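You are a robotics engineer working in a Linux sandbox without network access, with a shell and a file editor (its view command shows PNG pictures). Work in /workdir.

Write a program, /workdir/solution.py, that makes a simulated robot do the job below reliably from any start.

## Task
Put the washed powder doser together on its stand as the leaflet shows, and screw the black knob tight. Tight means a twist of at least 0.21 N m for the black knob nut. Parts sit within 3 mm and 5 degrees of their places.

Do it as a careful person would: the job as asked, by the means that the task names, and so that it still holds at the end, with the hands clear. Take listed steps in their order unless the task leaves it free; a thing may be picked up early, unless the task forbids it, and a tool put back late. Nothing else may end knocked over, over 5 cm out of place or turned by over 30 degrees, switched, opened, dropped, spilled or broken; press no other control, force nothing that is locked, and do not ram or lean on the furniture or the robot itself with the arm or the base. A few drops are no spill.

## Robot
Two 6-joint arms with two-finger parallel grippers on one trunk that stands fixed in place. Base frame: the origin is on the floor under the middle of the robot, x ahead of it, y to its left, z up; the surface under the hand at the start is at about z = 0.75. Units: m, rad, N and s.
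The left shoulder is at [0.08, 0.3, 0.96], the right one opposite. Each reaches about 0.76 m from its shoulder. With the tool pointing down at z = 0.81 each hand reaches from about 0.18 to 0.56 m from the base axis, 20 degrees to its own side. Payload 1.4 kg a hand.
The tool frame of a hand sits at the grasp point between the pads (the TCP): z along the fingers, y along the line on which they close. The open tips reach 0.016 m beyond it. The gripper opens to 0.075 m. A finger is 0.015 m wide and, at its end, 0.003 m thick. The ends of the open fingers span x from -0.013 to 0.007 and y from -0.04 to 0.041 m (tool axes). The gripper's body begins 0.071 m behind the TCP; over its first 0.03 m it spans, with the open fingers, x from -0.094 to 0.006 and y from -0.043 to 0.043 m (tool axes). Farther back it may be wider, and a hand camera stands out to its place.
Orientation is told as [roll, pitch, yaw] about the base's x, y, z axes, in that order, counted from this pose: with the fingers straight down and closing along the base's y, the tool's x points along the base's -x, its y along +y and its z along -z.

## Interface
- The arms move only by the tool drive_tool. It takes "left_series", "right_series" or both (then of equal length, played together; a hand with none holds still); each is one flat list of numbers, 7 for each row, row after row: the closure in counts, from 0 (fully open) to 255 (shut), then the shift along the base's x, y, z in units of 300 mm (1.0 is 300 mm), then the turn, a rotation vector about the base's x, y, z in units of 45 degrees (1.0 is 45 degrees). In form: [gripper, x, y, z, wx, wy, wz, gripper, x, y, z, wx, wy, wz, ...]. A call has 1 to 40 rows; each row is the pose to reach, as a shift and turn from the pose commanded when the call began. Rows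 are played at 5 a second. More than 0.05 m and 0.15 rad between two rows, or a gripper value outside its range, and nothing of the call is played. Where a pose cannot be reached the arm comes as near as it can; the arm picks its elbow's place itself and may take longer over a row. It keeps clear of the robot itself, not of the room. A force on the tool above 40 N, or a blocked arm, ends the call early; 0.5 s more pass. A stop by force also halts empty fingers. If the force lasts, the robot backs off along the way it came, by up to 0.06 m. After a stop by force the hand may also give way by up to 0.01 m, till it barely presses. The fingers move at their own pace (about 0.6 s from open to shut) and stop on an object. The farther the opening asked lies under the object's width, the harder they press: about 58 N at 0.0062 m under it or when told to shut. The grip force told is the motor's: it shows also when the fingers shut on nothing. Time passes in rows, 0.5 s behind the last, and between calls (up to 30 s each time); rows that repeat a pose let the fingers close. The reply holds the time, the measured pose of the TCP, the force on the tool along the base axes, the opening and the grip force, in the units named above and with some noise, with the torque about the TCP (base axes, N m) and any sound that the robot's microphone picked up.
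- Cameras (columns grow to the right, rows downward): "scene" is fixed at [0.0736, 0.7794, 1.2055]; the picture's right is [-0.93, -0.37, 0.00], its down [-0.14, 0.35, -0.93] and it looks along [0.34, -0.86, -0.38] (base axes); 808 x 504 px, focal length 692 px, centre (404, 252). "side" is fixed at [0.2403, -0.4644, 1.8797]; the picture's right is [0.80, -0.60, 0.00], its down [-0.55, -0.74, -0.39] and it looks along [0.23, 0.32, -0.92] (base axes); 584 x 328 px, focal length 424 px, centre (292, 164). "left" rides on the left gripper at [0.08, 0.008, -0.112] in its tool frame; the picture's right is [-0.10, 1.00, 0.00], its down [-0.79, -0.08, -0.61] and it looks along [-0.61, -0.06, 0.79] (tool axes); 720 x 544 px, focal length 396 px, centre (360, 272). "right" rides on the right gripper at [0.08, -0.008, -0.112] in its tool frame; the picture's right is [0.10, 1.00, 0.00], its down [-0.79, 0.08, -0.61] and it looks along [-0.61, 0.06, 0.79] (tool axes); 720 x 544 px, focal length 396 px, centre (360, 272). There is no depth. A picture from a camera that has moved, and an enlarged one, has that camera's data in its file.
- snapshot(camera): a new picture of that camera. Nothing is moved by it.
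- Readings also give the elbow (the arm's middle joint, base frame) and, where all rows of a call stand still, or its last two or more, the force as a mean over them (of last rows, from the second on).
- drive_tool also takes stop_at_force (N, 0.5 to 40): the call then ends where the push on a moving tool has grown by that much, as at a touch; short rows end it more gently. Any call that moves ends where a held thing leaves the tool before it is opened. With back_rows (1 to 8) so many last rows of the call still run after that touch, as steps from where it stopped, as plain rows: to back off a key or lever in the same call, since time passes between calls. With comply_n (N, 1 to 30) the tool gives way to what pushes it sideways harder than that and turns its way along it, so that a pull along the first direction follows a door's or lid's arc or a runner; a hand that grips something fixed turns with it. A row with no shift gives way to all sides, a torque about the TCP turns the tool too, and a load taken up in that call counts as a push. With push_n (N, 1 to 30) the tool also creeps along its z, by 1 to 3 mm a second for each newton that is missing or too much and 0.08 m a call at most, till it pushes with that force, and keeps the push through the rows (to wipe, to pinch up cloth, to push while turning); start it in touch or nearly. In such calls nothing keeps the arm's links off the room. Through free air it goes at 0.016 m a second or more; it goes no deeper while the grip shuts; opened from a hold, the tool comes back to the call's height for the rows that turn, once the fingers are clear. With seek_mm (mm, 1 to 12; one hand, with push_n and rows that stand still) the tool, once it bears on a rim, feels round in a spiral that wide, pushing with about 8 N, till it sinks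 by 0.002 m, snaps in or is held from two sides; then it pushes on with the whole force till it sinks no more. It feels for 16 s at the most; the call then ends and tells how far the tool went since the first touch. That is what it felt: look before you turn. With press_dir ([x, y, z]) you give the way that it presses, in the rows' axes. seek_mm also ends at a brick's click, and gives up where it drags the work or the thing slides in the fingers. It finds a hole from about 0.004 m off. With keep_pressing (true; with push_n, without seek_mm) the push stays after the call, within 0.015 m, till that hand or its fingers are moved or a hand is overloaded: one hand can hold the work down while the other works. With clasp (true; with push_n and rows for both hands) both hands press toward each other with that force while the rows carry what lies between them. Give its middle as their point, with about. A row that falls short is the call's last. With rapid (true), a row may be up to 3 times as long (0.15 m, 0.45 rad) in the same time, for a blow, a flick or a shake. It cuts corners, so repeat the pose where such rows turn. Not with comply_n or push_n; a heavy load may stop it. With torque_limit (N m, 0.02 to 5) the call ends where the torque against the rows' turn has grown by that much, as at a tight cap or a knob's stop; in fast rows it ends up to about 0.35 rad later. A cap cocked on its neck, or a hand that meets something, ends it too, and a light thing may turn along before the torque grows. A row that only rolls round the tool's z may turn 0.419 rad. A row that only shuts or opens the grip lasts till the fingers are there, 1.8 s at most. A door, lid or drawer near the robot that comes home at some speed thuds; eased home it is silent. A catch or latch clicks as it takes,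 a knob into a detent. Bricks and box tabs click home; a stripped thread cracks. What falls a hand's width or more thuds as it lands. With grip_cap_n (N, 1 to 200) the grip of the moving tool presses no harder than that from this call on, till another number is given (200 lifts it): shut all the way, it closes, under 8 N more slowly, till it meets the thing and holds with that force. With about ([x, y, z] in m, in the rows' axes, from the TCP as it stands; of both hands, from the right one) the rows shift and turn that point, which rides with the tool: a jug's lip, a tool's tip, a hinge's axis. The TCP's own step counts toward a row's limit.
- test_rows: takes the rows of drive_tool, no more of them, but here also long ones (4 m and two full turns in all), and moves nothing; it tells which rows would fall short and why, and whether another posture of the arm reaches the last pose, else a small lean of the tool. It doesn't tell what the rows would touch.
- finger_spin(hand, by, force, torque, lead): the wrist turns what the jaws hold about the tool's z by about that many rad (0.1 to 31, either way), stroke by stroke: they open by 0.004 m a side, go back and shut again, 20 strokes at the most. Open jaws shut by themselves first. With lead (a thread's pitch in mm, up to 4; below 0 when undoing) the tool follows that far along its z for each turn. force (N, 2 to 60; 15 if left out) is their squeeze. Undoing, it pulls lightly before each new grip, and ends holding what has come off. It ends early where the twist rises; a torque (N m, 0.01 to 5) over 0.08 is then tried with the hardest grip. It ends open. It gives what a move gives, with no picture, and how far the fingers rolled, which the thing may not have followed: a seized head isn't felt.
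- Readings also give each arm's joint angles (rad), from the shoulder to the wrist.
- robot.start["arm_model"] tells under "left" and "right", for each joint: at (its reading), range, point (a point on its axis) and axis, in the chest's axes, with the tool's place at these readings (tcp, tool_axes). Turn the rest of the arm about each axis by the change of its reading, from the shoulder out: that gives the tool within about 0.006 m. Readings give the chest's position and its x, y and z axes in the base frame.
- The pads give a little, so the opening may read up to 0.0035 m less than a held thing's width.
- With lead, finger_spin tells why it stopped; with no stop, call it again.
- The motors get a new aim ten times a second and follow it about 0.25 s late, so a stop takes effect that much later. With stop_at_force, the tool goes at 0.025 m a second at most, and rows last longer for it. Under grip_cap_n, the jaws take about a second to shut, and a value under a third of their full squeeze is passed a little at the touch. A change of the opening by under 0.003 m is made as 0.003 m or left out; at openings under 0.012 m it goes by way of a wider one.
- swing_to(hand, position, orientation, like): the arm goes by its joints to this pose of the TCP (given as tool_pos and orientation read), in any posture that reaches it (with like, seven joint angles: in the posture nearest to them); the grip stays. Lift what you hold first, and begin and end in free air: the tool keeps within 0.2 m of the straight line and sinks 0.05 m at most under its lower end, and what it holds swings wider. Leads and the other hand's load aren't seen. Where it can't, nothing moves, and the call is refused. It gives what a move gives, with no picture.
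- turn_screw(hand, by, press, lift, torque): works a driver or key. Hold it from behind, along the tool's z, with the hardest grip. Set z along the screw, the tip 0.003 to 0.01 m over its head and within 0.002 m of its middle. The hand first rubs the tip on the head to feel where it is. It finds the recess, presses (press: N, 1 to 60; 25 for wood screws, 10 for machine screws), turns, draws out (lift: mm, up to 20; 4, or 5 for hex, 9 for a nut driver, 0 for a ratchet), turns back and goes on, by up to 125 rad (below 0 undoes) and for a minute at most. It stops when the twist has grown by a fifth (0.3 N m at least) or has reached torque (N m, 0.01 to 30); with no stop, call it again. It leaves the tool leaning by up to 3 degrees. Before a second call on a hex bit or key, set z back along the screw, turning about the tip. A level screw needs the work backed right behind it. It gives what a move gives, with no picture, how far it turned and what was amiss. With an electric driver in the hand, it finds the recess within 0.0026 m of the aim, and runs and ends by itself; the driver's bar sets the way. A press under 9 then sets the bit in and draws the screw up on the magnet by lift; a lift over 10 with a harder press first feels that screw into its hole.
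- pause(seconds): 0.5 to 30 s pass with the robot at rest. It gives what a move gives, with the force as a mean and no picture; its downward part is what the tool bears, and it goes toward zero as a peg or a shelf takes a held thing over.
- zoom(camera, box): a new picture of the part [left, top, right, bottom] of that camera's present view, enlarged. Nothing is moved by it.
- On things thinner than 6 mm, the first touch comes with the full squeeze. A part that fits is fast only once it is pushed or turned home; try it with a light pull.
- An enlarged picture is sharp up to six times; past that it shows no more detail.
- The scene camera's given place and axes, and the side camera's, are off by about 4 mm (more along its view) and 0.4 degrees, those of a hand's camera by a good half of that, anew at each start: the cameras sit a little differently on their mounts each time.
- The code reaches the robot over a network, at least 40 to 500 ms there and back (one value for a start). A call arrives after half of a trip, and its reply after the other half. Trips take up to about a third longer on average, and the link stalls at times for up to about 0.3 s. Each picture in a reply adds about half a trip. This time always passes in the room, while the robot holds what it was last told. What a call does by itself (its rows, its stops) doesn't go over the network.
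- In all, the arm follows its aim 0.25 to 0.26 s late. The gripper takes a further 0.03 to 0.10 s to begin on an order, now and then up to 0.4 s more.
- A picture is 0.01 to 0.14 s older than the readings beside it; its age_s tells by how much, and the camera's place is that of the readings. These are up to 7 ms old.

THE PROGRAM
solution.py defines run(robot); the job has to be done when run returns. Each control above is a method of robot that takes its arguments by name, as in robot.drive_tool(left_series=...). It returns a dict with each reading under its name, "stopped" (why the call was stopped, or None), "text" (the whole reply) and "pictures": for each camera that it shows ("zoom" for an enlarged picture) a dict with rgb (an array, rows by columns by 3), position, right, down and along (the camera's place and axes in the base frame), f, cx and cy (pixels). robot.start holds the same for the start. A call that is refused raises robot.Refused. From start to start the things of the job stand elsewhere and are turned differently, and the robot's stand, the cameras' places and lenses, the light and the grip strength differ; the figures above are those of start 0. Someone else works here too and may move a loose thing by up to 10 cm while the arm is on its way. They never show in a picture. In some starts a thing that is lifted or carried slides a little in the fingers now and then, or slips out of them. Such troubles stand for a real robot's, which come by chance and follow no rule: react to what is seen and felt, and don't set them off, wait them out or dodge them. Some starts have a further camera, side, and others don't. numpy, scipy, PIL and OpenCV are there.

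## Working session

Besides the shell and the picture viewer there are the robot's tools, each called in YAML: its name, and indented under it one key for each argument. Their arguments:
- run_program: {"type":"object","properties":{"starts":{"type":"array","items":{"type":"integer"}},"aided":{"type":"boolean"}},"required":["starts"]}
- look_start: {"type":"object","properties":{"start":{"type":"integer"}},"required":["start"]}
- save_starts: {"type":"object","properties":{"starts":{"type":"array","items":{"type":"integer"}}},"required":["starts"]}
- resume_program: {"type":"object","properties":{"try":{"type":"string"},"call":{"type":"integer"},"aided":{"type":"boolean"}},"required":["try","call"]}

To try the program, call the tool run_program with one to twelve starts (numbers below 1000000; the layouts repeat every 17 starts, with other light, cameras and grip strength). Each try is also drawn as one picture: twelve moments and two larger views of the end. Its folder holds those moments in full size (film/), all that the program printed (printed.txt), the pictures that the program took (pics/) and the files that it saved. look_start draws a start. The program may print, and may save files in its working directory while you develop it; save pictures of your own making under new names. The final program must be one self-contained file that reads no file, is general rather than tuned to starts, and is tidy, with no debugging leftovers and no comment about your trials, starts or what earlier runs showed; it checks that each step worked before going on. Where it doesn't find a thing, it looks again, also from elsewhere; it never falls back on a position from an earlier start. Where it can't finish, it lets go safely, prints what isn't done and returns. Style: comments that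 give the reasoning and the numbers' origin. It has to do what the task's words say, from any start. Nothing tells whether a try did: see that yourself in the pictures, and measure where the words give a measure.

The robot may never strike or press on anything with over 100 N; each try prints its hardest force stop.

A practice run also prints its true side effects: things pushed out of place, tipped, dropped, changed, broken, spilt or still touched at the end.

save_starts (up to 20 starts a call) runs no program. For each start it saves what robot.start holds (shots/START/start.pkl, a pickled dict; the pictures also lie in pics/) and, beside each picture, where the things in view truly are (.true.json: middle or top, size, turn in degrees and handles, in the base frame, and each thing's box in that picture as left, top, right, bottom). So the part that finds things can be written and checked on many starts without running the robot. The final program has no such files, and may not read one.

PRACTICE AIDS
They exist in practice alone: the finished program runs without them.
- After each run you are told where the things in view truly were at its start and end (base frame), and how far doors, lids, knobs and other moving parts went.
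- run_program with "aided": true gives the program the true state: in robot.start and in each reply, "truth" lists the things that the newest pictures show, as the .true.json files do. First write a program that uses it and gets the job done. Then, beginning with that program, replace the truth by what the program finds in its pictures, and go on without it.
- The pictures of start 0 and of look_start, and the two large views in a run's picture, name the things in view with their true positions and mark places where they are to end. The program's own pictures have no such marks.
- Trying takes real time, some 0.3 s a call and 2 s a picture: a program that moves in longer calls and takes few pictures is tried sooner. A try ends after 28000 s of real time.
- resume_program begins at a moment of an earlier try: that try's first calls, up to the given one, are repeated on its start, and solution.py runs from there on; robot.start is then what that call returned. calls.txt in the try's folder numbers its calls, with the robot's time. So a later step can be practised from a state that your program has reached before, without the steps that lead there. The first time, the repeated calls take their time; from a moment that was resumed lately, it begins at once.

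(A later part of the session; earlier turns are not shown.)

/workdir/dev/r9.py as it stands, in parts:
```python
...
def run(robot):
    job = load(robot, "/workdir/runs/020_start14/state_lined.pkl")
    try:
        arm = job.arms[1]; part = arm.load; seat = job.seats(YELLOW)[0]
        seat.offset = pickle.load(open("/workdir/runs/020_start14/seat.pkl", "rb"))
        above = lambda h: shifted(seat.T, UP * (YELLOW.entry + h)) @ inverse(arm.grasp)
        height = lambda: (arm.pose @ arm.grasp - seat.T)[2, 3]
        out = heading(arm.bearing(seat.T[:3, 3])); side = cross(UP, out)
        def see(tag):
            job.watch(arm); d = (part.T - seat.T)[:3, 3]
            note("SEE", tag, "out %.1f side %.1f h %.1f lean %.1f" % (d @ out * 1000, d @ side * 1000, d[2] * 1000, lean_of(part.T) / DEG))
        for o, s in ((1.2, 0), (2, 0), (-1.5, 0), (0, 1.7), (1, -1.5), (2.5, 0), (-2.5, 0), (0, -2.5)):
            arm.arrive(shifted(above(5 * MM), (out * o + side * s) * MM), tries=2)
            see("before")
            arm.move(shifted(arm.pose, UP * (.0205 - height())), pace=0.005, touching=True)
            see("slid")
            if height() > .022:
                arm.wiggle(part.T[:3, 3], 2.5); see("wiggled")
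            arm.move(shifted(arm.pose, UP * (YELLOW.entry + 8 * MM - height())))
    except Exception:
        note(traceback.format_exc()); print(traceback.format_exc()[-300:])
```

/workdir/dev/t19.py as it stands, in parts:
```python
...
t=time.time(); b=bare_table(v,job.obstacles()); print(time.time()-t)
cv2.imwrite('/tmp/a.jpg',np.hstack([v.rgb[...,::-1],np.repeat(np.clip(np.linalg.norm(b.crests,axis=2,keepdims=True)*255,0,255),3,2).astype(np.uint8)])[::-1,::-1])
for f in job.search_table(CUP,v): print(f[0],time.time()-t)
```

run_program:
  starts: [1,3,6,9,22,24]
  aided: true

```text
start 1: the program ran to its end; ended at 1146 s after 500 calls; force stops 0; side effects: pd knob on the floor; picture: runs/022_start1/film.png
truly, at the start (base frame, m): outlet spout middle [0.398, 0.182, 0.772], turned -79.0 degrees; white wear plate middle [0.569, 0.26, 0.765], turned -42.0 degrees; blue cup wheel middle [0.463, 0.328, 0.762], turned -70.0 degrees; measuring cup middle [0.497, -0.049, 0.768], turned -50.0 degrees; measuring cup middle [0.464, -0.157, 0.768], turned -103.0 degrees; measuring cup middle [0.532, -0.273, 0.768], turned -97.0 degrees; yellow top plate middle [0.666, -0.176, 0.764], turned -97.0 degrees; powder hopper middle [0.668, -0.37, 0.791], turned 27.0 degrees; black knob nut middle [0.505, 0.065, 0.761], turned 130.0 degrees; berry powder tub middle [0.68, 0.42, 0.806], turned -80.0 degrees; orange powder tub middle [0.709, 0.299, 0.806], turned -92.0 degrees; leaflet middle [0.834, -0.232, 0.899], turned -77.0 degrees
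truly, at the end (base frame, m): outlet spout middle [0.522, 0.056, 0.772], turned -14.0 degrees; white wear plate middle [0.569, 0.26, 0.765], turned -42.0 degrees; blue cup wheel middle [0.463, 0.328, 0.762], turned -70.0 degrees; measuring cup middle [0.497, -0.049, 0.768], turned -50.0 degrees; measuring cup middle [0.464, -0.157, 0.768], turned -103.0 degrees; measuring cup middle [0.532, 0.106, 0.851], turned 54.0 degrees; yellow top plate middle [0.666, -0.176, 0.764], turned -97.0 degrees; powder hopper middle [0.536, -0.344, 0.791], turned 107.0 degrees; black knob nut middle [0.629, -0.459, 0.016], turned -129.0 degrees; leaflet middle [0.834, -0.232, 0.899], turned -77.0 degrees; berry powder tub middle [0.68, 0.42, 0.806], turned -80.0 degrees; orange powder tub middle [0.709, 0.299, 0.806], turned -92.0 degrees

start 3: the program ran to its end; ended at 983 s after 331 calls; force stops 0; side effects: none; picture: runs/022_start3/film.png
truly, at the start (base frame, m): outlet spout middle [0.392, 0.041, 0.772], turned -93.0 degrees; white wear plate middle [0.611, 0.125, 0.765], turned -57.0 degrees; blue cup wheel middle [0.466, 0.24, 0.762], turned -76.0 degrees; measuring cup middle [0.459, -0.13, 0.768], turned -62.0 degrees; measuring cup middle [0.43, -0.292, 0.768], turned -101.0 degrees; measuring cup middle [0.457, -0.387, 0.768], turned -108.0 degrees; yellow top plate middle [0.578, -0.323, 0.764], turned -118.0 degrees; powder hopper middle [0.516, -0.479, 0.791], turned 5.0 degrees; black knob nut middle [0.473, -0.004, 0.761], turned 63.0 degrees; leaflet middle [0.738, -0.419, 0.899], turned -92.0 degrees; berry powder tub middle [0.759, 0.25, 0.806], turned -95.0 degrees; orange powder tub middle [0.756, 0.125, 0.806], turned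 -107.0 degrees
truly, at the end (base frame, m): outlet spout middle [0.434, 0.043, 0.772], turned 147.0 degrees; white wear plate middle [0.611, 0.125, 0.765], turned -57.0 degrees; blue cup wheel middle [0.466, 0.24, 0.762], turned -76.0 degrees; measuring cup middle [0.475, -0.238, 0.766], turned -42.0 degrees; measuring cup middle [0.5, -0.267, 0.768], turned -102.0 degrees; measuring cup middle [0.457, -0.387, 0.768], turned -108.0 degrees; yellow top plate middle [0.578, -0.323, 0.764], turned -118.0 degrees; powder hopper middle [0.51, -0.475, 0.791], turned 7.0 degrees; black knob nut middle [0.438, -0.017, 0.766], turned -179.0 degrees; orange powder tub middle [0.756, 0.125, 0.806], turned -107.0 degrees; berry powder tub middle [0.759, 0.25, 0.806], turned -95.0 degrees

start 6: the program ran to its end; ended at 1226 s after 462 calls; force stops 0; side effects: none; picture: runs/022_start6/film.png
truly, at the start (base frame, m): outlet spout middle [0.384, -0.002, 0.772], turned -96.0 degrees; white wear plate middle [0.608, 0.071, 0.765], turned -61.0 degrees; blue cup wheel middle [0.517, 0.182, 0.762], turned -76.0 degrees; measuring cup middle [0.475, -0.163, 0.768], turned -115.0 degrees; measuring cup middle [0.37, -0.254, 0.768], turned -59.0 degrees; measuring cup middle [0.349, -0.394, 0.768], turned -132.0 degrees; yellow top plate middle [0.536, -0.373, 0.764], turned -114.0 degrees; powder hopper middle [0.478, -0.521, 0.791], turned -18.0 degrees; black knob nut middle [0.45, -0.037, 0.761], turned 69.0 degrees; leaflet middle [0.688, -0.449, 0.899], turned -95.0 degrees; berry powder tub middle [0.766, 0.184, 0.806], turned -99.0 degrees; orange powder tub middle [0.752, 0.06, 0.806], turned -111.0 degrees
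truly, at the end (base frame, m): outlet spout middle [0.423, -0.027, 0.772], turned -33.0 degrees; white wear plate middle [0.608, 0.071, 0.765], turned -61.0 degrees; blue cup wheel middle [0.517, 0.182, 0.762], turned -76.0 degrees; measuring cup middle [0.415, 0.208, 0.768], turned 159.0 degrees; measuring cup middle [0.37, -0.254, 0.768], turned -59.0 degrees; measuring cup middle [0.431, 0.038, 0.768], turned -95.0 degrees; yellow top plate middle [0.536, -0.373, 0.764], turned -114.0 degrees; powder hopper middle [0.367, -0.517, 0.791], turned 87.0 degrees; black knob nut middle [0.631, -0.156, 0.851], turned -163.0 degrees; berry powder tub middle [0.766, 0.184, 0.806], turned -99.0 degrees; orange powder tub middle [0.752, 0.06, 0.806], turned -111.0 degrees; leaflet middle [0.688, -0.449, 0.899], turned -95.0 degrees

start 9: the program ran to its end; ended at 985 s after 375 calls; force stops 0; side effects: none; picture: runs/022_start9/film.png
truly, at the start (base frame, m): outlet spout middle [0.406, 0.185, 0.772], turned -55.0 degrees; white wear plate middle [0.563, 0.217, 0.765], turned -47.0 degrees; blue cup wheel middle [0.439, 0.296, 0.762], turned -79.0 degrees; measuring cup middle [0.42, -0.085, 0.768], turned -56.0 degrees; measuring cup middle [0.413, -0.157, 0.768], turned -68.0 degrees; measuring cup middle [0.5, -0.293, 0.768], turned -76.0 degrees; yellow top plate middle [0.6, -0.192, 0.764], turned -97.0 degrees; powder hopper middle [0.542, -0.366, 0.791], turned 11.0 degrees; black knob nut middle [0.375, 0.107, 0.761], turned 78.0 degrees; berry powder tub middle [0.688, 0.366, 0.806], turned -85.0 degrees; orange powder tub middle [0.705, 0.242, 0.806], turned -97.0 degrees; leaflet middle [0.78, -0.298, 0.899], turned -82.0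 degrees
truly, at the end (base frame, m):

start 22: the program ran to its end; ended at 1056 s after 454 calls; force stops 0; side effects: none; picture: runs/022_start22/film.png
truly, at the start (base frame, m): outlet spout middle [0.396, 0.143, 0.772], turned -67.0 degrees; white wear plate middle [0.574, 0.244, 0.765], turned -50.0 degrees; blue cup wheel middle [0.463, 0.303, 0.762], turned -72.0 degrees; measuring cup middle [0.504, -0.065, 0.768], turned -62.0 degrees; measuring cup middle [0.481, -0.151, 0.768], turned -89.0 degrees; measuring cup middle [0.503, -0.221, 0.768], turned -107.0 degrees; yellow top plate middle [0.64, -0.204, 0.764], turned -100.0 degrees; powder hopper middle [0.591, -0.39, 0.791], turned 16.0 degrees; black knob nut middle [0.449, 0.075, 0.761], turned 97.0 degrees; berry powder tub middle [0.695, 0.386, 0.806], turned -83.0 degrees; orange powder tub middle [0.718, 0.263, 0.806], turned -95.0 degrees; leaflet middle [0.814, -0.274, 0.899], turned -80.0 degrees
truly, at the end (base frame, m): outlet spout middle [0.453, -0.044, 0.772], turned -9.0 degrees; white wear plate middle [0.574, 0.244, 0.765], turned -50.0 degrees; blue cup wheel middle [0.463, 0.303, 0.762], turned -72.0 degrees; measuring cup middle [0.441, 0.017, 0.768], turned 67.0 degrees; measuring cup middle [0.481, -0.151, 0.768], turned -89.0 degrees; measuring cup middle [0.472, 0.167, 0.768], turned -68.0 degrees; yellow top plate middle [0.64, -0.204, 0.764], turned -100.0 degrees; powder hopper middle [0.489, -0.378, 0.791], turned 88.0 degrees; black knob nut middle [0.649, -0.035, 0.849], turned 147.0 degrees; orange powder tub middle [0.718, 0.263, 0.806], turned -95.0 degrees; berry powder tub middle [0.695, 0.386, 0.806], turned -83.0 degrees

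start 24: the program ran to its end; ended at 1107 s after 486 calls; force stops 0; side effects: none; picture: runs/022_start24/film.png
truly, at the start (base frame, m): outlet spout middle [0.435, 0.211, 0.772], turned -58.0 degrees; white wear plate middle [0.559, 0.276, 0.765], turned -45.0 degrees; blue cup wheel middle [0.393, 0.34, 0.762], turned -63.0 degrees; measuring cup middle [0.43, -0.04, 0.768], turned -82.0 degrees; measuring cup middle [0.451, -0.112, 0.768], turned -80.0 degrees; measuring cup middle [0.508, -0.131, 0.768], turned -80.0 degrees; yellow top plate middle [0.623, -0.148, 0.764], turned -80.0 degrees; powder hopper middle [0.62, -0.365, 0.791], turned 23.0 degrees; black knob nut middle [0.41, 0.132, 0.761], turned 126.0 degrees; berry powder tub middle [0.669, 0.43, 0.806], turned -79.0 degrees; orange powder tub middle [0.699, 0.308, 0.806], turned -91.0 degrees; leaflet middle [0.826, -0.223, 0.899], turned -74.0 degrees
truly, at the end (base frame, m): outlet spout middle [0.426, 0.08, 0.765], turned -85.0 degrees; white wear plate middle [0.559, 0.276, 0.765], turned -45.0 degrees; blue cup wheel middle [0.393, 0.34, 0.762], turned -63.0 degrees; measuring cup middle [0.43, -0.04, 0.768], turned -82.0 degrees; measuring cup middle [0.576, 0.072, 0.853], turned -66.0 degrees; measuring cup middle [0.444, 0.043, 0.766], turned -68.0 degrees; yellow top plate middle [0.623, -0.148, 0.764], turned -80.0 degrees; powder hopper middle [0.62, -0.365, 0.791], turned 23.0 degrees; black knob nut middle [0.621, -0.019, 0.851], turned 18.0 degrees; berry powder tub middle [0.669, 0.43, 0.806], turned -79.0 degrees; orange powder tub middle [0.699, 0.308, 0.806], turned -91.0 degrees
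```

```bash
cd /workdir; for s in 1 3 6 9 22 24; do echo "== $s"; grep -h "TROUBLE\|IMPASSE\|FOUND\|INJECTED\|SET DOWN\|Error" runs/022_start$s/log.txt | grep -v "slipped out" | sed -E 's/ [0-9]+s\]/]/' | cut -c1-125 | head -30; done
```

```text
== 1
[41] INJECTED DROP black knob nut False [ 566.2 -195.2  750.0]
[48] FOUND black knob nut [ 552.7 -194.8  757.9] yaw -98.1 lean 45.4 [ 544.9 -194.2  765.6] 0.67
[64] SET DOWN [413.5   4.4 750.0] yaw -50.0 lean 0.0
[78] INJECTED DROP measuring cup False [ 526.5 -307.4  750.0]
[85] FOUND measuring cup [ 487.8 -239.6  764.7] yaw -102.3 lean 89.8 [ 470.6 -235.9  764.8] 0.69
[101] SET DOWN [477.5  20.6 750.0] yaw 130.0 lean 0.0
[116] INJECTED DROP outlet spout True [557.9  97.3 835.0]
[131] FOUND outlet spout [517.3  61.6 794.4] yaw 135.2 lean 178.8 [517.7  61.4 772.4] 0.77
[131] IMPASSE no hand can bring the outlet spout to the stand
[151] INJECTED DROP powder hopper False [ 534.6 -339.4  750.0]
[157] FOUND powder hopper [ 534.8 -339.7  750.8] yaw 108.3 lean 0.8 [ 535.2 -339.3  791.8] 0.69
[171] INJECTED DROP measuring cup True [559.1  93.7 835.0]
[259] INJECTED DROP black knob nut False [405.4  36.4 750.0]
[333] FOUND black knob nut [ 433.5 -500.5  766.4] yaw -172.5 lean 90.4 [ 432.1 -489.6  766.3] 0.63
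[339] TROUBLE the black knob nut is no longer where it was seen
[351] FOUND black knob nut [ 428.4 -503.4  765.9] yaw -165.7 lean 95.4 [ 425.7 -492.8  764.9] 0.56
[384] TROUBLE the black knob nut is no longer where it was seen
[388] FOUND black knob nut [ 442.3 -425.0  753.5] yaw 105.5 lean 54.7 [ 451.0 -422.8  759.9] 0.57
[424] TROUBLE the black knob nut is no longer where it was seen
[499] IMPASSE the black knob nut was not found
== 3
[41] INJECTED DROP black knob nut False [427.4  74.4 750.0]
[109] FOUND black knob nut [536.2 374.8 766.0] yaw 157.7 lean 89.6 [540.4 385.0 766.1] 0.57
[115] TROUBLE the black knob nut is no longer where it was seen
[119] FOUND black knob nut [477.7 330.6 761.0] yaw 171.9 lean 89.5 [479.2 341.5 761.1] 0.61
[122] TROUBLE the black knob nut is no longer where it was seen
[126] FOUND black knob nut [435.1  72.3 753.3] yaw 65.5 lean 46.6 [442.4  69.1 760.8] 0.59
[144] SET DOWN [423.6 -24.6 750.0] yaw 40.0 lean 0.0
[149] TROUBLE the measuring cup is no longer where it was seen
[153] FOUND measuring cup [ 490.5 -274.2  749.5] yaw -0.0 lean 0.5 [ 490.4 -274.1  767.1] 0.89
[168] INJECTED DROP outlet spout False [ 384.2 -188.2  750.0]
[175] FOUND outlet spout [ 390.9 -194.3  761.0] yaw 93.8 lean 81.3 [ 412.6 -192.7  764.4] 0.58
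[180] TROUBLE the outlet spout is no longer where it was seen
[184] FOUND outlet spout [ 390.7 -194.1  760.3] yaw 93.9 lean 81.4 [ 412.4 -192.4  763.6] 0.57
[199] SET DOWN [426.1  63.2 761.7] yaw 10.0 lean 82.0
[215] SET DOWN [426.1  41.4 750.0] yaw 30.0 lean 0.0
[228] TROUBLE Cannot choose from an empty sequence
[236] FOUND powder hopper [ 499.5 -484.1  750.0] yaw -173.7 lean 1.0 [ 499.9 -483.5  791.0] 0.66
[250] INJECTED DROP measuring cup False [ 380.4 -287.1  750.0]
[257] FOUND measuring cup [ 478.5 -232.8  764.4] yaw -42.7 lean 88.9 [ 466.5 -245.7  764.7] 0.73
[257] IMPASSE no hand can bring the measuring cup to the stand
[272] INJECTED DROP black knob nut False [ 384.2 -188.2  750.0]
[279] FOUND black knob nut [ 420.8 -145.0  773.9] yaw 168.0 lean 179.4 [ 420.9 -145.0  762.9] 0.77
[293] SET DOWN [423.6 -35.6 765.6] yaw 20.0 lean 90.0
[298] TROUBLE the black knob nut is no longer where it was seen
[303] FOUND black knob nut [430.5 -32.6 768.4] yaw -179.7 lean 90.1 [430.5 -21.6 768.4] 0.60
[307] TROUBLE the black knob nut is no longer where it was seen
[310] FOUND black knob nut [431.6 -34.6 768.9] yaw -180.0 lean 90.0 [431.6 -23.6 768.9] 0.61
[314] TROUBLE the black knob nut is no longer where it was seen
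[318] FOUND black knob nut [432.0 -34.5 769.9] yaw 179.9 lean 89.8 [432.1 -23.5 770.0] 0.62
[322] TROUBLE the black knob nut is no longer where it was seen
== 6
[41] INJECTED DROP black knob nut True [ 540.6 -171.1  835.0]
[118] IMPASSE the black knob nut was not found
[132] INJECTED DROP measuring cup False [ 446.8 -107.1  750.0]
[139] FOUND measuring cup [ 392.6 -105.0  767.6] yaw 82.5 lean 90.5 [ 410.0 -107.3  767.4] 0.69
[186] SET DOWN [431.4  45.7 765.8] yaw 0.0 lean 90.0
[201] SET DOWN [431.4  28.1 750.0] yaw 70.0 lean 0.0
[215] INJECTED DROP outlet spout False [455.5 -41.7 750.0]
[222] FOUND outlet spout [453.4 -42.3 763.2] yaw -47.4 lean 81.4 [437.5 -57.1 766.5] 0.70
[270] SET DOWN [422.8 -37.4 750.0] yaw 40.0 lean 0.0
[287] INJECTED DROP powder hopper False [ 357.8 -528.1  750.0]
[293] FOUND powder hopper [ 357.3 -530.6  752.5] yaw -94.4 lean 1.3 [ 358.0 -529.9  793.5] 0.72
[338] INJECTED DROP measuring cup True [ 549.9 -130.9  835.0]
[348] FOUND measuring cup [ 498.3 -166.1  851.5] yaw 124.8 lean 90.6 [ 512.8 -156.1  851.3] 0.57
[362] TROUBLE the measuring cup was not between the fingers
[369] FOUND measuring cup [ 497.3 -165.2  851.7] yaw 123.8 lean 90.3 [ 512.0 -155.4  851.6] 0.56
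[383] TROUBLE the measuring cup was not between the fingers
[390] FOUND measuring cup [ 495.1 -164.0  850.9] yaw 120.8 lean 90.6 [ 510.2 -155.0  850.8] 0.62
[400] TROUBLE the measuring cup was not between the fingers
[407] FOUND measuring cup [ 525.3 -146.0  850.3] yaw -59.5 lean 89.4 [ 510.2 -154.9  850.4] 0.62
[420] TROUBLE the measuring cup is no longer where it was seen
[446] FOUND measuring cup [ 417.0 -188.2  765.0] yaw -179.0 lean 90.2 [ 416.7 -170.6  765.0] 0.69
[460] SET DOWN [420.4 196.0 750.0] yaw 160.0 lean 0.0
[461] TROUBLE 
== 9
[41] INJECTED DROP black knob nut True [530.4  48.8 835.0]
[51] FOUND black knob nut [581.5  50.1 857.8] yaw 169.2 lean 178.8 [581.8  50.0 846.8] 0.71
[55] TROUBLE the black knob nut is no longer where it was seen
[62] FOUND black knob nut [581.1  49.8 857.8] yaw -162.4 lean 178.9 [581.4  49.9 846.8] 0.71
[67] TROUBLE the black knob nut is no longer where it was seen
[143] IMPASSE the black knob nut was not found
[159] INJECTED DROP measuring cup False [398.5  48.0 750.0]
[166] FOUND measuring cup [393.0  49.6 752.3] yaw 0.0 lean 0.1 [393.0  49.6 769.9] 0.85
[205] TROUBLE the outlet spout is no longer where it was seen
[208] FOUND outlet spout [393.0 192.2 750.7] yaw 0.0 lean 0.4 [393.1 192.1 772.7] 0.76
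[253] TROUBLE the powder hopper is no longer where it was seen
[256] FOUND powder hopper [ 540.9 -352.2  749.0] yaw -171.8 lean 0.6 [ 541.1 -351.8  790.0] 0.70
[309] INJECTED DROP measuring cup True [542.6 -38.1 835.0]
[319] FOUND measuring cup [558.2 -79.2 851.3] yaw -158.2 lean 89.8 [551.7 -62.9 851.3] 0.58
[373] SET DOWN [441.3 -12.1 750.0] yaw 140.0 lean 0.0
[374] TROUBLE Cannot choose from an empty sequence
[374] IMPASSE list index out of range
== 22
[41] INJECTED DROP black knob nut True [606.1 -39.9 835.0]
[102] FOUND black knob nut [411.5 393.4 761.9] yaw -177.2 lean 89.7 [410.9 404.4 762.0] 0.58
[106] TROUBLE the black knob nut is no longer where it was seen
[114] FOUND black knob nut [425.3 394.3 762.9] yaw -177.6 lean 89.7 [424.9 405.3 762.9] 0.57
[118] TROUBLE the black knob nut is no longer where it was seen
[126] FOUND black knob nut [433.4 395.2 762.9] yaw -177.5 lean 89.8 [432.9 406.2 763.0] 0.56
[130] TROUBLE the black knob nut is no longer where it was seen
[138] FOUND black knob nut [413.8 393.2 761.5] yaw -177.4 lean 89.7 [413.3 404.2 761.6] 0.57
[142] TROUBLE the black knob nut is no longer where it was seen
[150] FOUND black knob nut [415.2 394.0 762.2] yaw -177.7 lean 89.6 [414.7 405.0 762.3] 0.57
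[154] TROUBLE the black knob nut is no longer where it was seen
[162] FOUND black knob nut [424.8 394.2 766.1] yaw -177.7 lean 89.6 [424.4 405.2 766.2] 0.56
[166] TROUBLE the black knob nut is no longer where it was seen
[180] INJECTED DROP measuring cup True [570.9 -13.6 835.0]
[187] FOUND measuring cup [564.4 -87.1 767.2] yaw -82.2 lean 89.4 [546.9 -89.4 767.4] 0.75
[231] TROUBLE the measuring cup is no longer where it was seen
[235] FOUND measuring cup [565.9 -87.8 765.5] yaw -79.2 lean 89.3 [548.6 -91.0 765.7] 0.71
[285] SET DOWN [434.1   5.8 750.0] yaw 50.0 lean 0.0
[303] INJECTED DROP outlet spout True [608.9 -52.8 835.0]
[313] FOUND outlet spout [628.0 -65.6 847.4] yaw -96.0 lean 81.3 [606.3 -63.3 850.7] 0.63
[353] TROUBLE the outlet spout is no longer where it was seen
[360] FOUND outlet spout [627.8 -65.5 847.1] yaw -96.0 lean 81.3 [606.2 -63.2 850.4] 0.63
[411] SET DOWN [443.5 -59.5 750.0] yaw 40.0 lean 0.0
[426] INJECTED DROP powder hopper False [ 457.9 -390.9  750.0]
[431] FOUND powder hopper [ 470.1 -396.0  750.8] yaw -93.8 lean 1.0 [ 470.8 -395.8  791.8] 0.64
[445] INJECTED DROP measuring cup False [480.6 145.9 750.0]
[452] FOUND measuring cup [474.8 153.3 750.4] yaw 0.0 lean 0.3 [474.8 153.2 768.0] 0.86
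[453] TROUBLE 
== 24
[43] INJECTED DROP black knob nut True [614.9  11.5 835.0]
[53] FOUND black knob nut [620.2   4.1 850.0] yaw 19.9 lean 90.0 [623.9  -6.3 850.0] 0.57
[58] TROUBLE the black knob nut is no longer where it was seen
[101] FOUND black knob nut [533.9 181.0 753.8] yaw 18.2 lean 60.6 [537.0 171.9 759.2] 0.55
[105] TROUBLE the black knob nut is no longer where it was seen
[119] FOUND black knob nut [620.4   4.9 851.0] yaw 19.7 lean 89.9 [624.2  -5.4 851.0] 0.57
[128] TROUBLE the black knob nut is no longer where it was seen
[198] TROUBLE there is no free way for the right hand
[202] TROUBLE there is no free way for the right hand
[206] TROUBLE there is no free way for the right hand
[220] INJECTED DROP measuring cup True [578.0  81.0 835.0]
[228] TROUBLE there is no free way for the right hand
[232] TROUBLE there is no free way for the right hand
[236] TROUBLE there is no free way for the right hand
[240] TROUBLE there is no free way for the right hand
[244] TROUBLE there is no free way for the right hand
[248] TROUBLE there is no free way for the right hand
[266] INJECTED DROP outlet spout False [392.5  79.0 750.0]
[273] FOUND outlet spout [404.4  87.9 761.0] yaw 92.5 lean 80.7 [426.1  89.0 764.5] 0.56
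[279] TROUBLE there is no free way for the right hand
[287] TROUBLE there is no free way for the right hand
[295] TROUBLE there is no free way for the right hand
[303] TROUBLE there is no free way for the right hand
[311] TROUBLE there is no free way for the right hand
[319] TROUBLE there is no free way for the right hand
[323] TROUBLE there is no free way for the right hand
[331] TROUBLE there is no free way for the right hand
[339] TROUBLE there is no free way for the right hand
[347] TROUBLE there is no free way for the right hand
[355] TROUBLE there is no free way for the right hand
```

```bash
cd /workdir && grep -v "    truth\|candidate\|best_fit\|vote" runs/022_start24/log.txt | awk '{n=substr($1,2)+0; if(n>=186&&n<=230)print}' | sed -E 's/ [0-9]+s\]/]/; s/ F \[[^]]*\] Mz [-0-9.]+//; s/hand out of reach, approached as far as the arm can//' | cut -c1-250 | head -40
```

```text
[188]   drive right 11 t=520 [ 417.8 -474.8 1006.6] w=74.4 g=0 lead [ -70.7  146.9 -158.2 -203.3   16.0  -19.7] stopped in row 11 (right hand): the arm was blocked (forearm on something outside); the commanded pose is now the measured one stops so fa
[192]   drive left 11 t=527 [461.3 544.0 989.3] w=75.2 g=0 lead [ -5.3  27.0 -32.8  17.5 -10.0 -10.6]  stops so far: 1
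[196]   drive right 10 t=531 [ 421.5 -476.6 1006.3] w=74.4 g=0 lead [-332.3 -326.5  584.9 -364.8   35.1 -156.8]  right : row 1 (row 1: joint 4 at its end (1 is at the shoulder); short by 0.005 m and 0.035 rad) | stops so far: 1
[197]   drive left 14 t=534 [ 328.2  378.9 1023.8] w=75.2 g=0 lead [ -1.3  -5.0  10.6 -26.0  -1.6  -0.1]  stops so far: 1
[198]   drive right 10 t=535 [ 421.5 -476.6 1006.3] w=74.4 g=0 lead [-332.3 -326.5  584.9 -364.8   35.1 -156.8]  right : row 2 (row 2: joint 4 at its end (1 is at the shoulder); short by 0.006 m and 0.017 rad) | stops so far: 1
[198] TROUBLE there is no free way for the right hand
[198] CHECKPOINT lost198 call 198
[199]   drive left 18 t=540 [ 486.3  106.6 1021.4] w=75.2 g=0 lead [ -5.5  20.1 -20.4   0.4  -3.0  -8.0]  stops so far: 1
[201]   drive left 18 t=544 [ 325.6  378.9 1020.3] w=75.2 g=0 lead [ -7.2   3.8  -0.9   4.8  -9.9 -13.9]  stops so far: 1
[202]   drive right 26 t=545 [ 421.6 -476.6 1006.3] w=74.4 g=0 lead [1088.0  183.7 -298.8 -353.6  136.7  285.9]  right : row 1 (row 1: joint 4 at its end (1 is at the shoulder); short by 0.005 m and 0.0 rad) | stops so far: 1
[202] TROUBLE there is no free way for the right hand
[202] CHECKPOINT lost202 call 202
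[203]   drive left 18 t=549 [ 486.8  107.9 1022.4] w=75.2 g=0 lead [ -5.6  20.5 -15.2  -2.7  -5.4  -9.6]  stops so far: 1
[205]   drive left 18 t=553 [ 327.4  379.5 1019.6] w=75.2 g=0 lead [ -7.6   2.0   0.2   6.4 -10.1 -13.7]  stops so far: 1
[206]   drive right 26 t=554 [ 421.6 -476.7 1006.3] w=74.4 g=0 lead [1088.2  183.4 -298.3 -353.8  136.7  286.1]  right : row 3 (row 3: joint 4 at its end (1 is at the shoulder); short by 0.008 m and 0.017 rad) | stops so far: 1
[206] TROUBLE there is no free way for the right hand
[207] PLAN measuring cup 0.14 left [16.0 13.5 23.6] tilt 30.00 from [ 455.5 -104.7  748.8] yaw 0.0 lean 0.2 to [564.1  54.7 843.4] yaw 25.4 lean 0.0
[208]   drive left 2 t=562 [ 327.4  379.5 1019.6] w=46.0 g=0 lead [ -7.6   2.0   0.2   6.4 -10.1 -13.7]  stops so far: 1
[209]   drive left 27 t=568 [442.8 -93.1 835.9] w=46.0 g=0 lead [ -7.9  19.2  -9.1  -6.5  -6.7 -11.3]  stops so far: 1
[210] recheck measuring cup [ 453.8 -106.2  752.4] yaw 0.1 lean 0.7 was [ 455.5 -104.7  748.8] yaw 0.0 lean 0.2 0.89 184.71
[211]   drive left 7 t=570 [444.4 -95.9 816.6] w=46.0 g=0 lead [ -6.3  21.3 -11.5 -11.1  -0.9  -3.3]  stops so far: 1
[211] arrive left [ 1  1 -1 -1  1  1] [ 0.6  0.5 -0.3 -0.5 -0.8  6.7]
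[212] recheck measuring cup [ 454.6 -105.4  752.4] yaw 0.1 lean 0.7 was [ 453.8 -106.2  752.4] yaw 0.1 lean 0.7 0.92 238.58
[213]   drive left 7 t=573 [ 450.6 -102.0  781.8] w=46.0 g=0 lead [ -7.5  20.3 -12.7 -17.5  -1.3  -1.1]  stops so far: 1
[214] recheck measuring cup [ 454.8 -105.2  752.7] yaw 0.1 lean 0.5 was [ 454.6 -105.4  752.4] yaw 0.1 lean 0.7 0.85 231.19
[214] grasp miss [ 2.2 -0.7  1.8]
[215]   drive left 3 t=574 [ 451.6 -103.0  782.0] w=31.2 g=42 lead [ -8.1  20.1 -13.7 -10.1  -3.6  -2.8]  stops so far: 1
[216]   drive left 7 t=576 [448.0 -98.9 802.2] w=31.2 g=42 lead [ -7.2 -31.3  -6.0  -3.4  -2.3  -2.4]  stops so far: 1
[217]   drive left 25 t=582 [568.2 103.1 883.7] w=31.2 g=42 lead [-10.8  20.4  -3.9 -28.5 -21.0   5.9]  stops so far: 1
[218]   drive left 3 t=584 [568.2 103.1 883.7] w=39.2 g=0 lead [-10.8  20.4  -3.9 -28.5 -21.0   5.9]  stops so far: 1
[219]   drive left 8 t=586 [558.9 103.6 926.7] w=39.2 g=0 lead [ -6.8 -11.5 -15.9   7.2  -7.0   0.9]  stops so far: 1
[220]   drive left 4 t=588 [558.2 103.9 927.1] w=0.0 g=39 lead [ -7.2  -9.5 -12.7  -4.7 -10.2  -0.4]  stops so far: 1
[220] INJECTED DROP measuring cup True [578.0  81.0 835.0]
[221]   drive left 3 t=589 [558.2 103.9 927.1] w=0.0 g=39 lead [ -7.2  -9.5 -12.7  -4.7 -10.2  -0.4]  stops so far: 1
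[222]   drive left 2 t=590 [558.2 104.0 927.1] w=45.2 g=0 lead [ -7.0  -9.5 -12.8  -4.7 -10.1  -0.3]  stops so far: 1
[223]   drive left 12 t=594 [539.7 127.9 971.1] w=45.2 g=0 lead [-10.9  -6.7  -8.7  17.5 -17.0 -18.3]  stops so far: 1
[223] TROUBLE the measuring cup slipped out of the fingers
[223] CHECKPOINT lost223 call 223
[224]   drive left 13 t=597 [ 484.4  110.8 1025.0] w=45.2 g=0 lead [ -3.0 -11.6  -2.5  -1.5   1.1 -16.0]  stops so far: 1
[225]   drive left 2 t=598 [ 484.4  110.8 1025.3] w=75.2 g=0 lead [ -2.9  -9.7  -4.7   0.8   1.7 -15.1]  stops so far: 1
```

```bash
cd /workdir && cat > dev/crops.py <<'EOF'
import sys,cv2,numpy as np
"""crops.py files... : crop round the red overlay dots"""
out=[]
for f in sys.argv[1:]:
    im=cv2.imread('/workdir/runs/'+f)
    if im is None: print('no',f); continue
    for half in ([im] if im.shape[1]<1300 else [im[:,:im.shape[1]//2],im[:,im.shape[1]//2:]]):
        m=(half[...,2].astype(int)-half[...,1]>110)&(half[...,2].astype(int)-half[...,0]>110)&(half[...,2]>190)
        ys,xs=np.nonzero(m)
        if len(xs)<5: cx,cy,r=540,400,300
        else: cx,cy=int(np.median(xs)),int(np.median(ys)); r=int(max(60,1.7*np.percentile(np.hypot(xs-cx,ys-cy),80)))
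        c=cv2.getRectSubPix(half,(2*r,2*r),(cx,cy)); c=cv2.resize(c,(400,400),interpolation=cv2.INTER_AREA)
        c=(255*(c/255.)**.7).astype(np.uint8)
        cv2.putText(c,f[4:].replace('start','').replace('ov_','')[:-4],(4,14),0,.5,(0,255,255),1); out.append(c)
while len(out)%4: out.append(np.zeros((400,400,3),np.uint8))
cv2.imwrite('/tmp/a.jpg',np.vstack([np.hstack(out[i:i+4]) for i in range(0,len(out),4)]))
EOF
python3 dev/crops.py 022_start3/ov_297_recheck.jpg 022_start3/ov_303_adopt.jpg 022_start9/ov_054_recheck.jpg 022_start24/ov_057_recheck.jpg 022_start3/ov_179_recheck.jpg 022_start22/ov_230_recheck.jpg 022_start22/ov_352_recheck.jpg 022_start22/ov_102_adopt.jpg 022_start3/ov_119_adopt.jpg 022_start1/ov_338_recheck.jpg 022_start6/ov_051_adopt.jpg
```

```text
no 022_start6/ov_051_adopt.jpg[ WARN:0@0.175] global loadsave.cpp:275 findDecoder imread_('/workdir/runs/022_start6/ov_051_adopt.jpg'): can't open/read file: check file path/integrity
```

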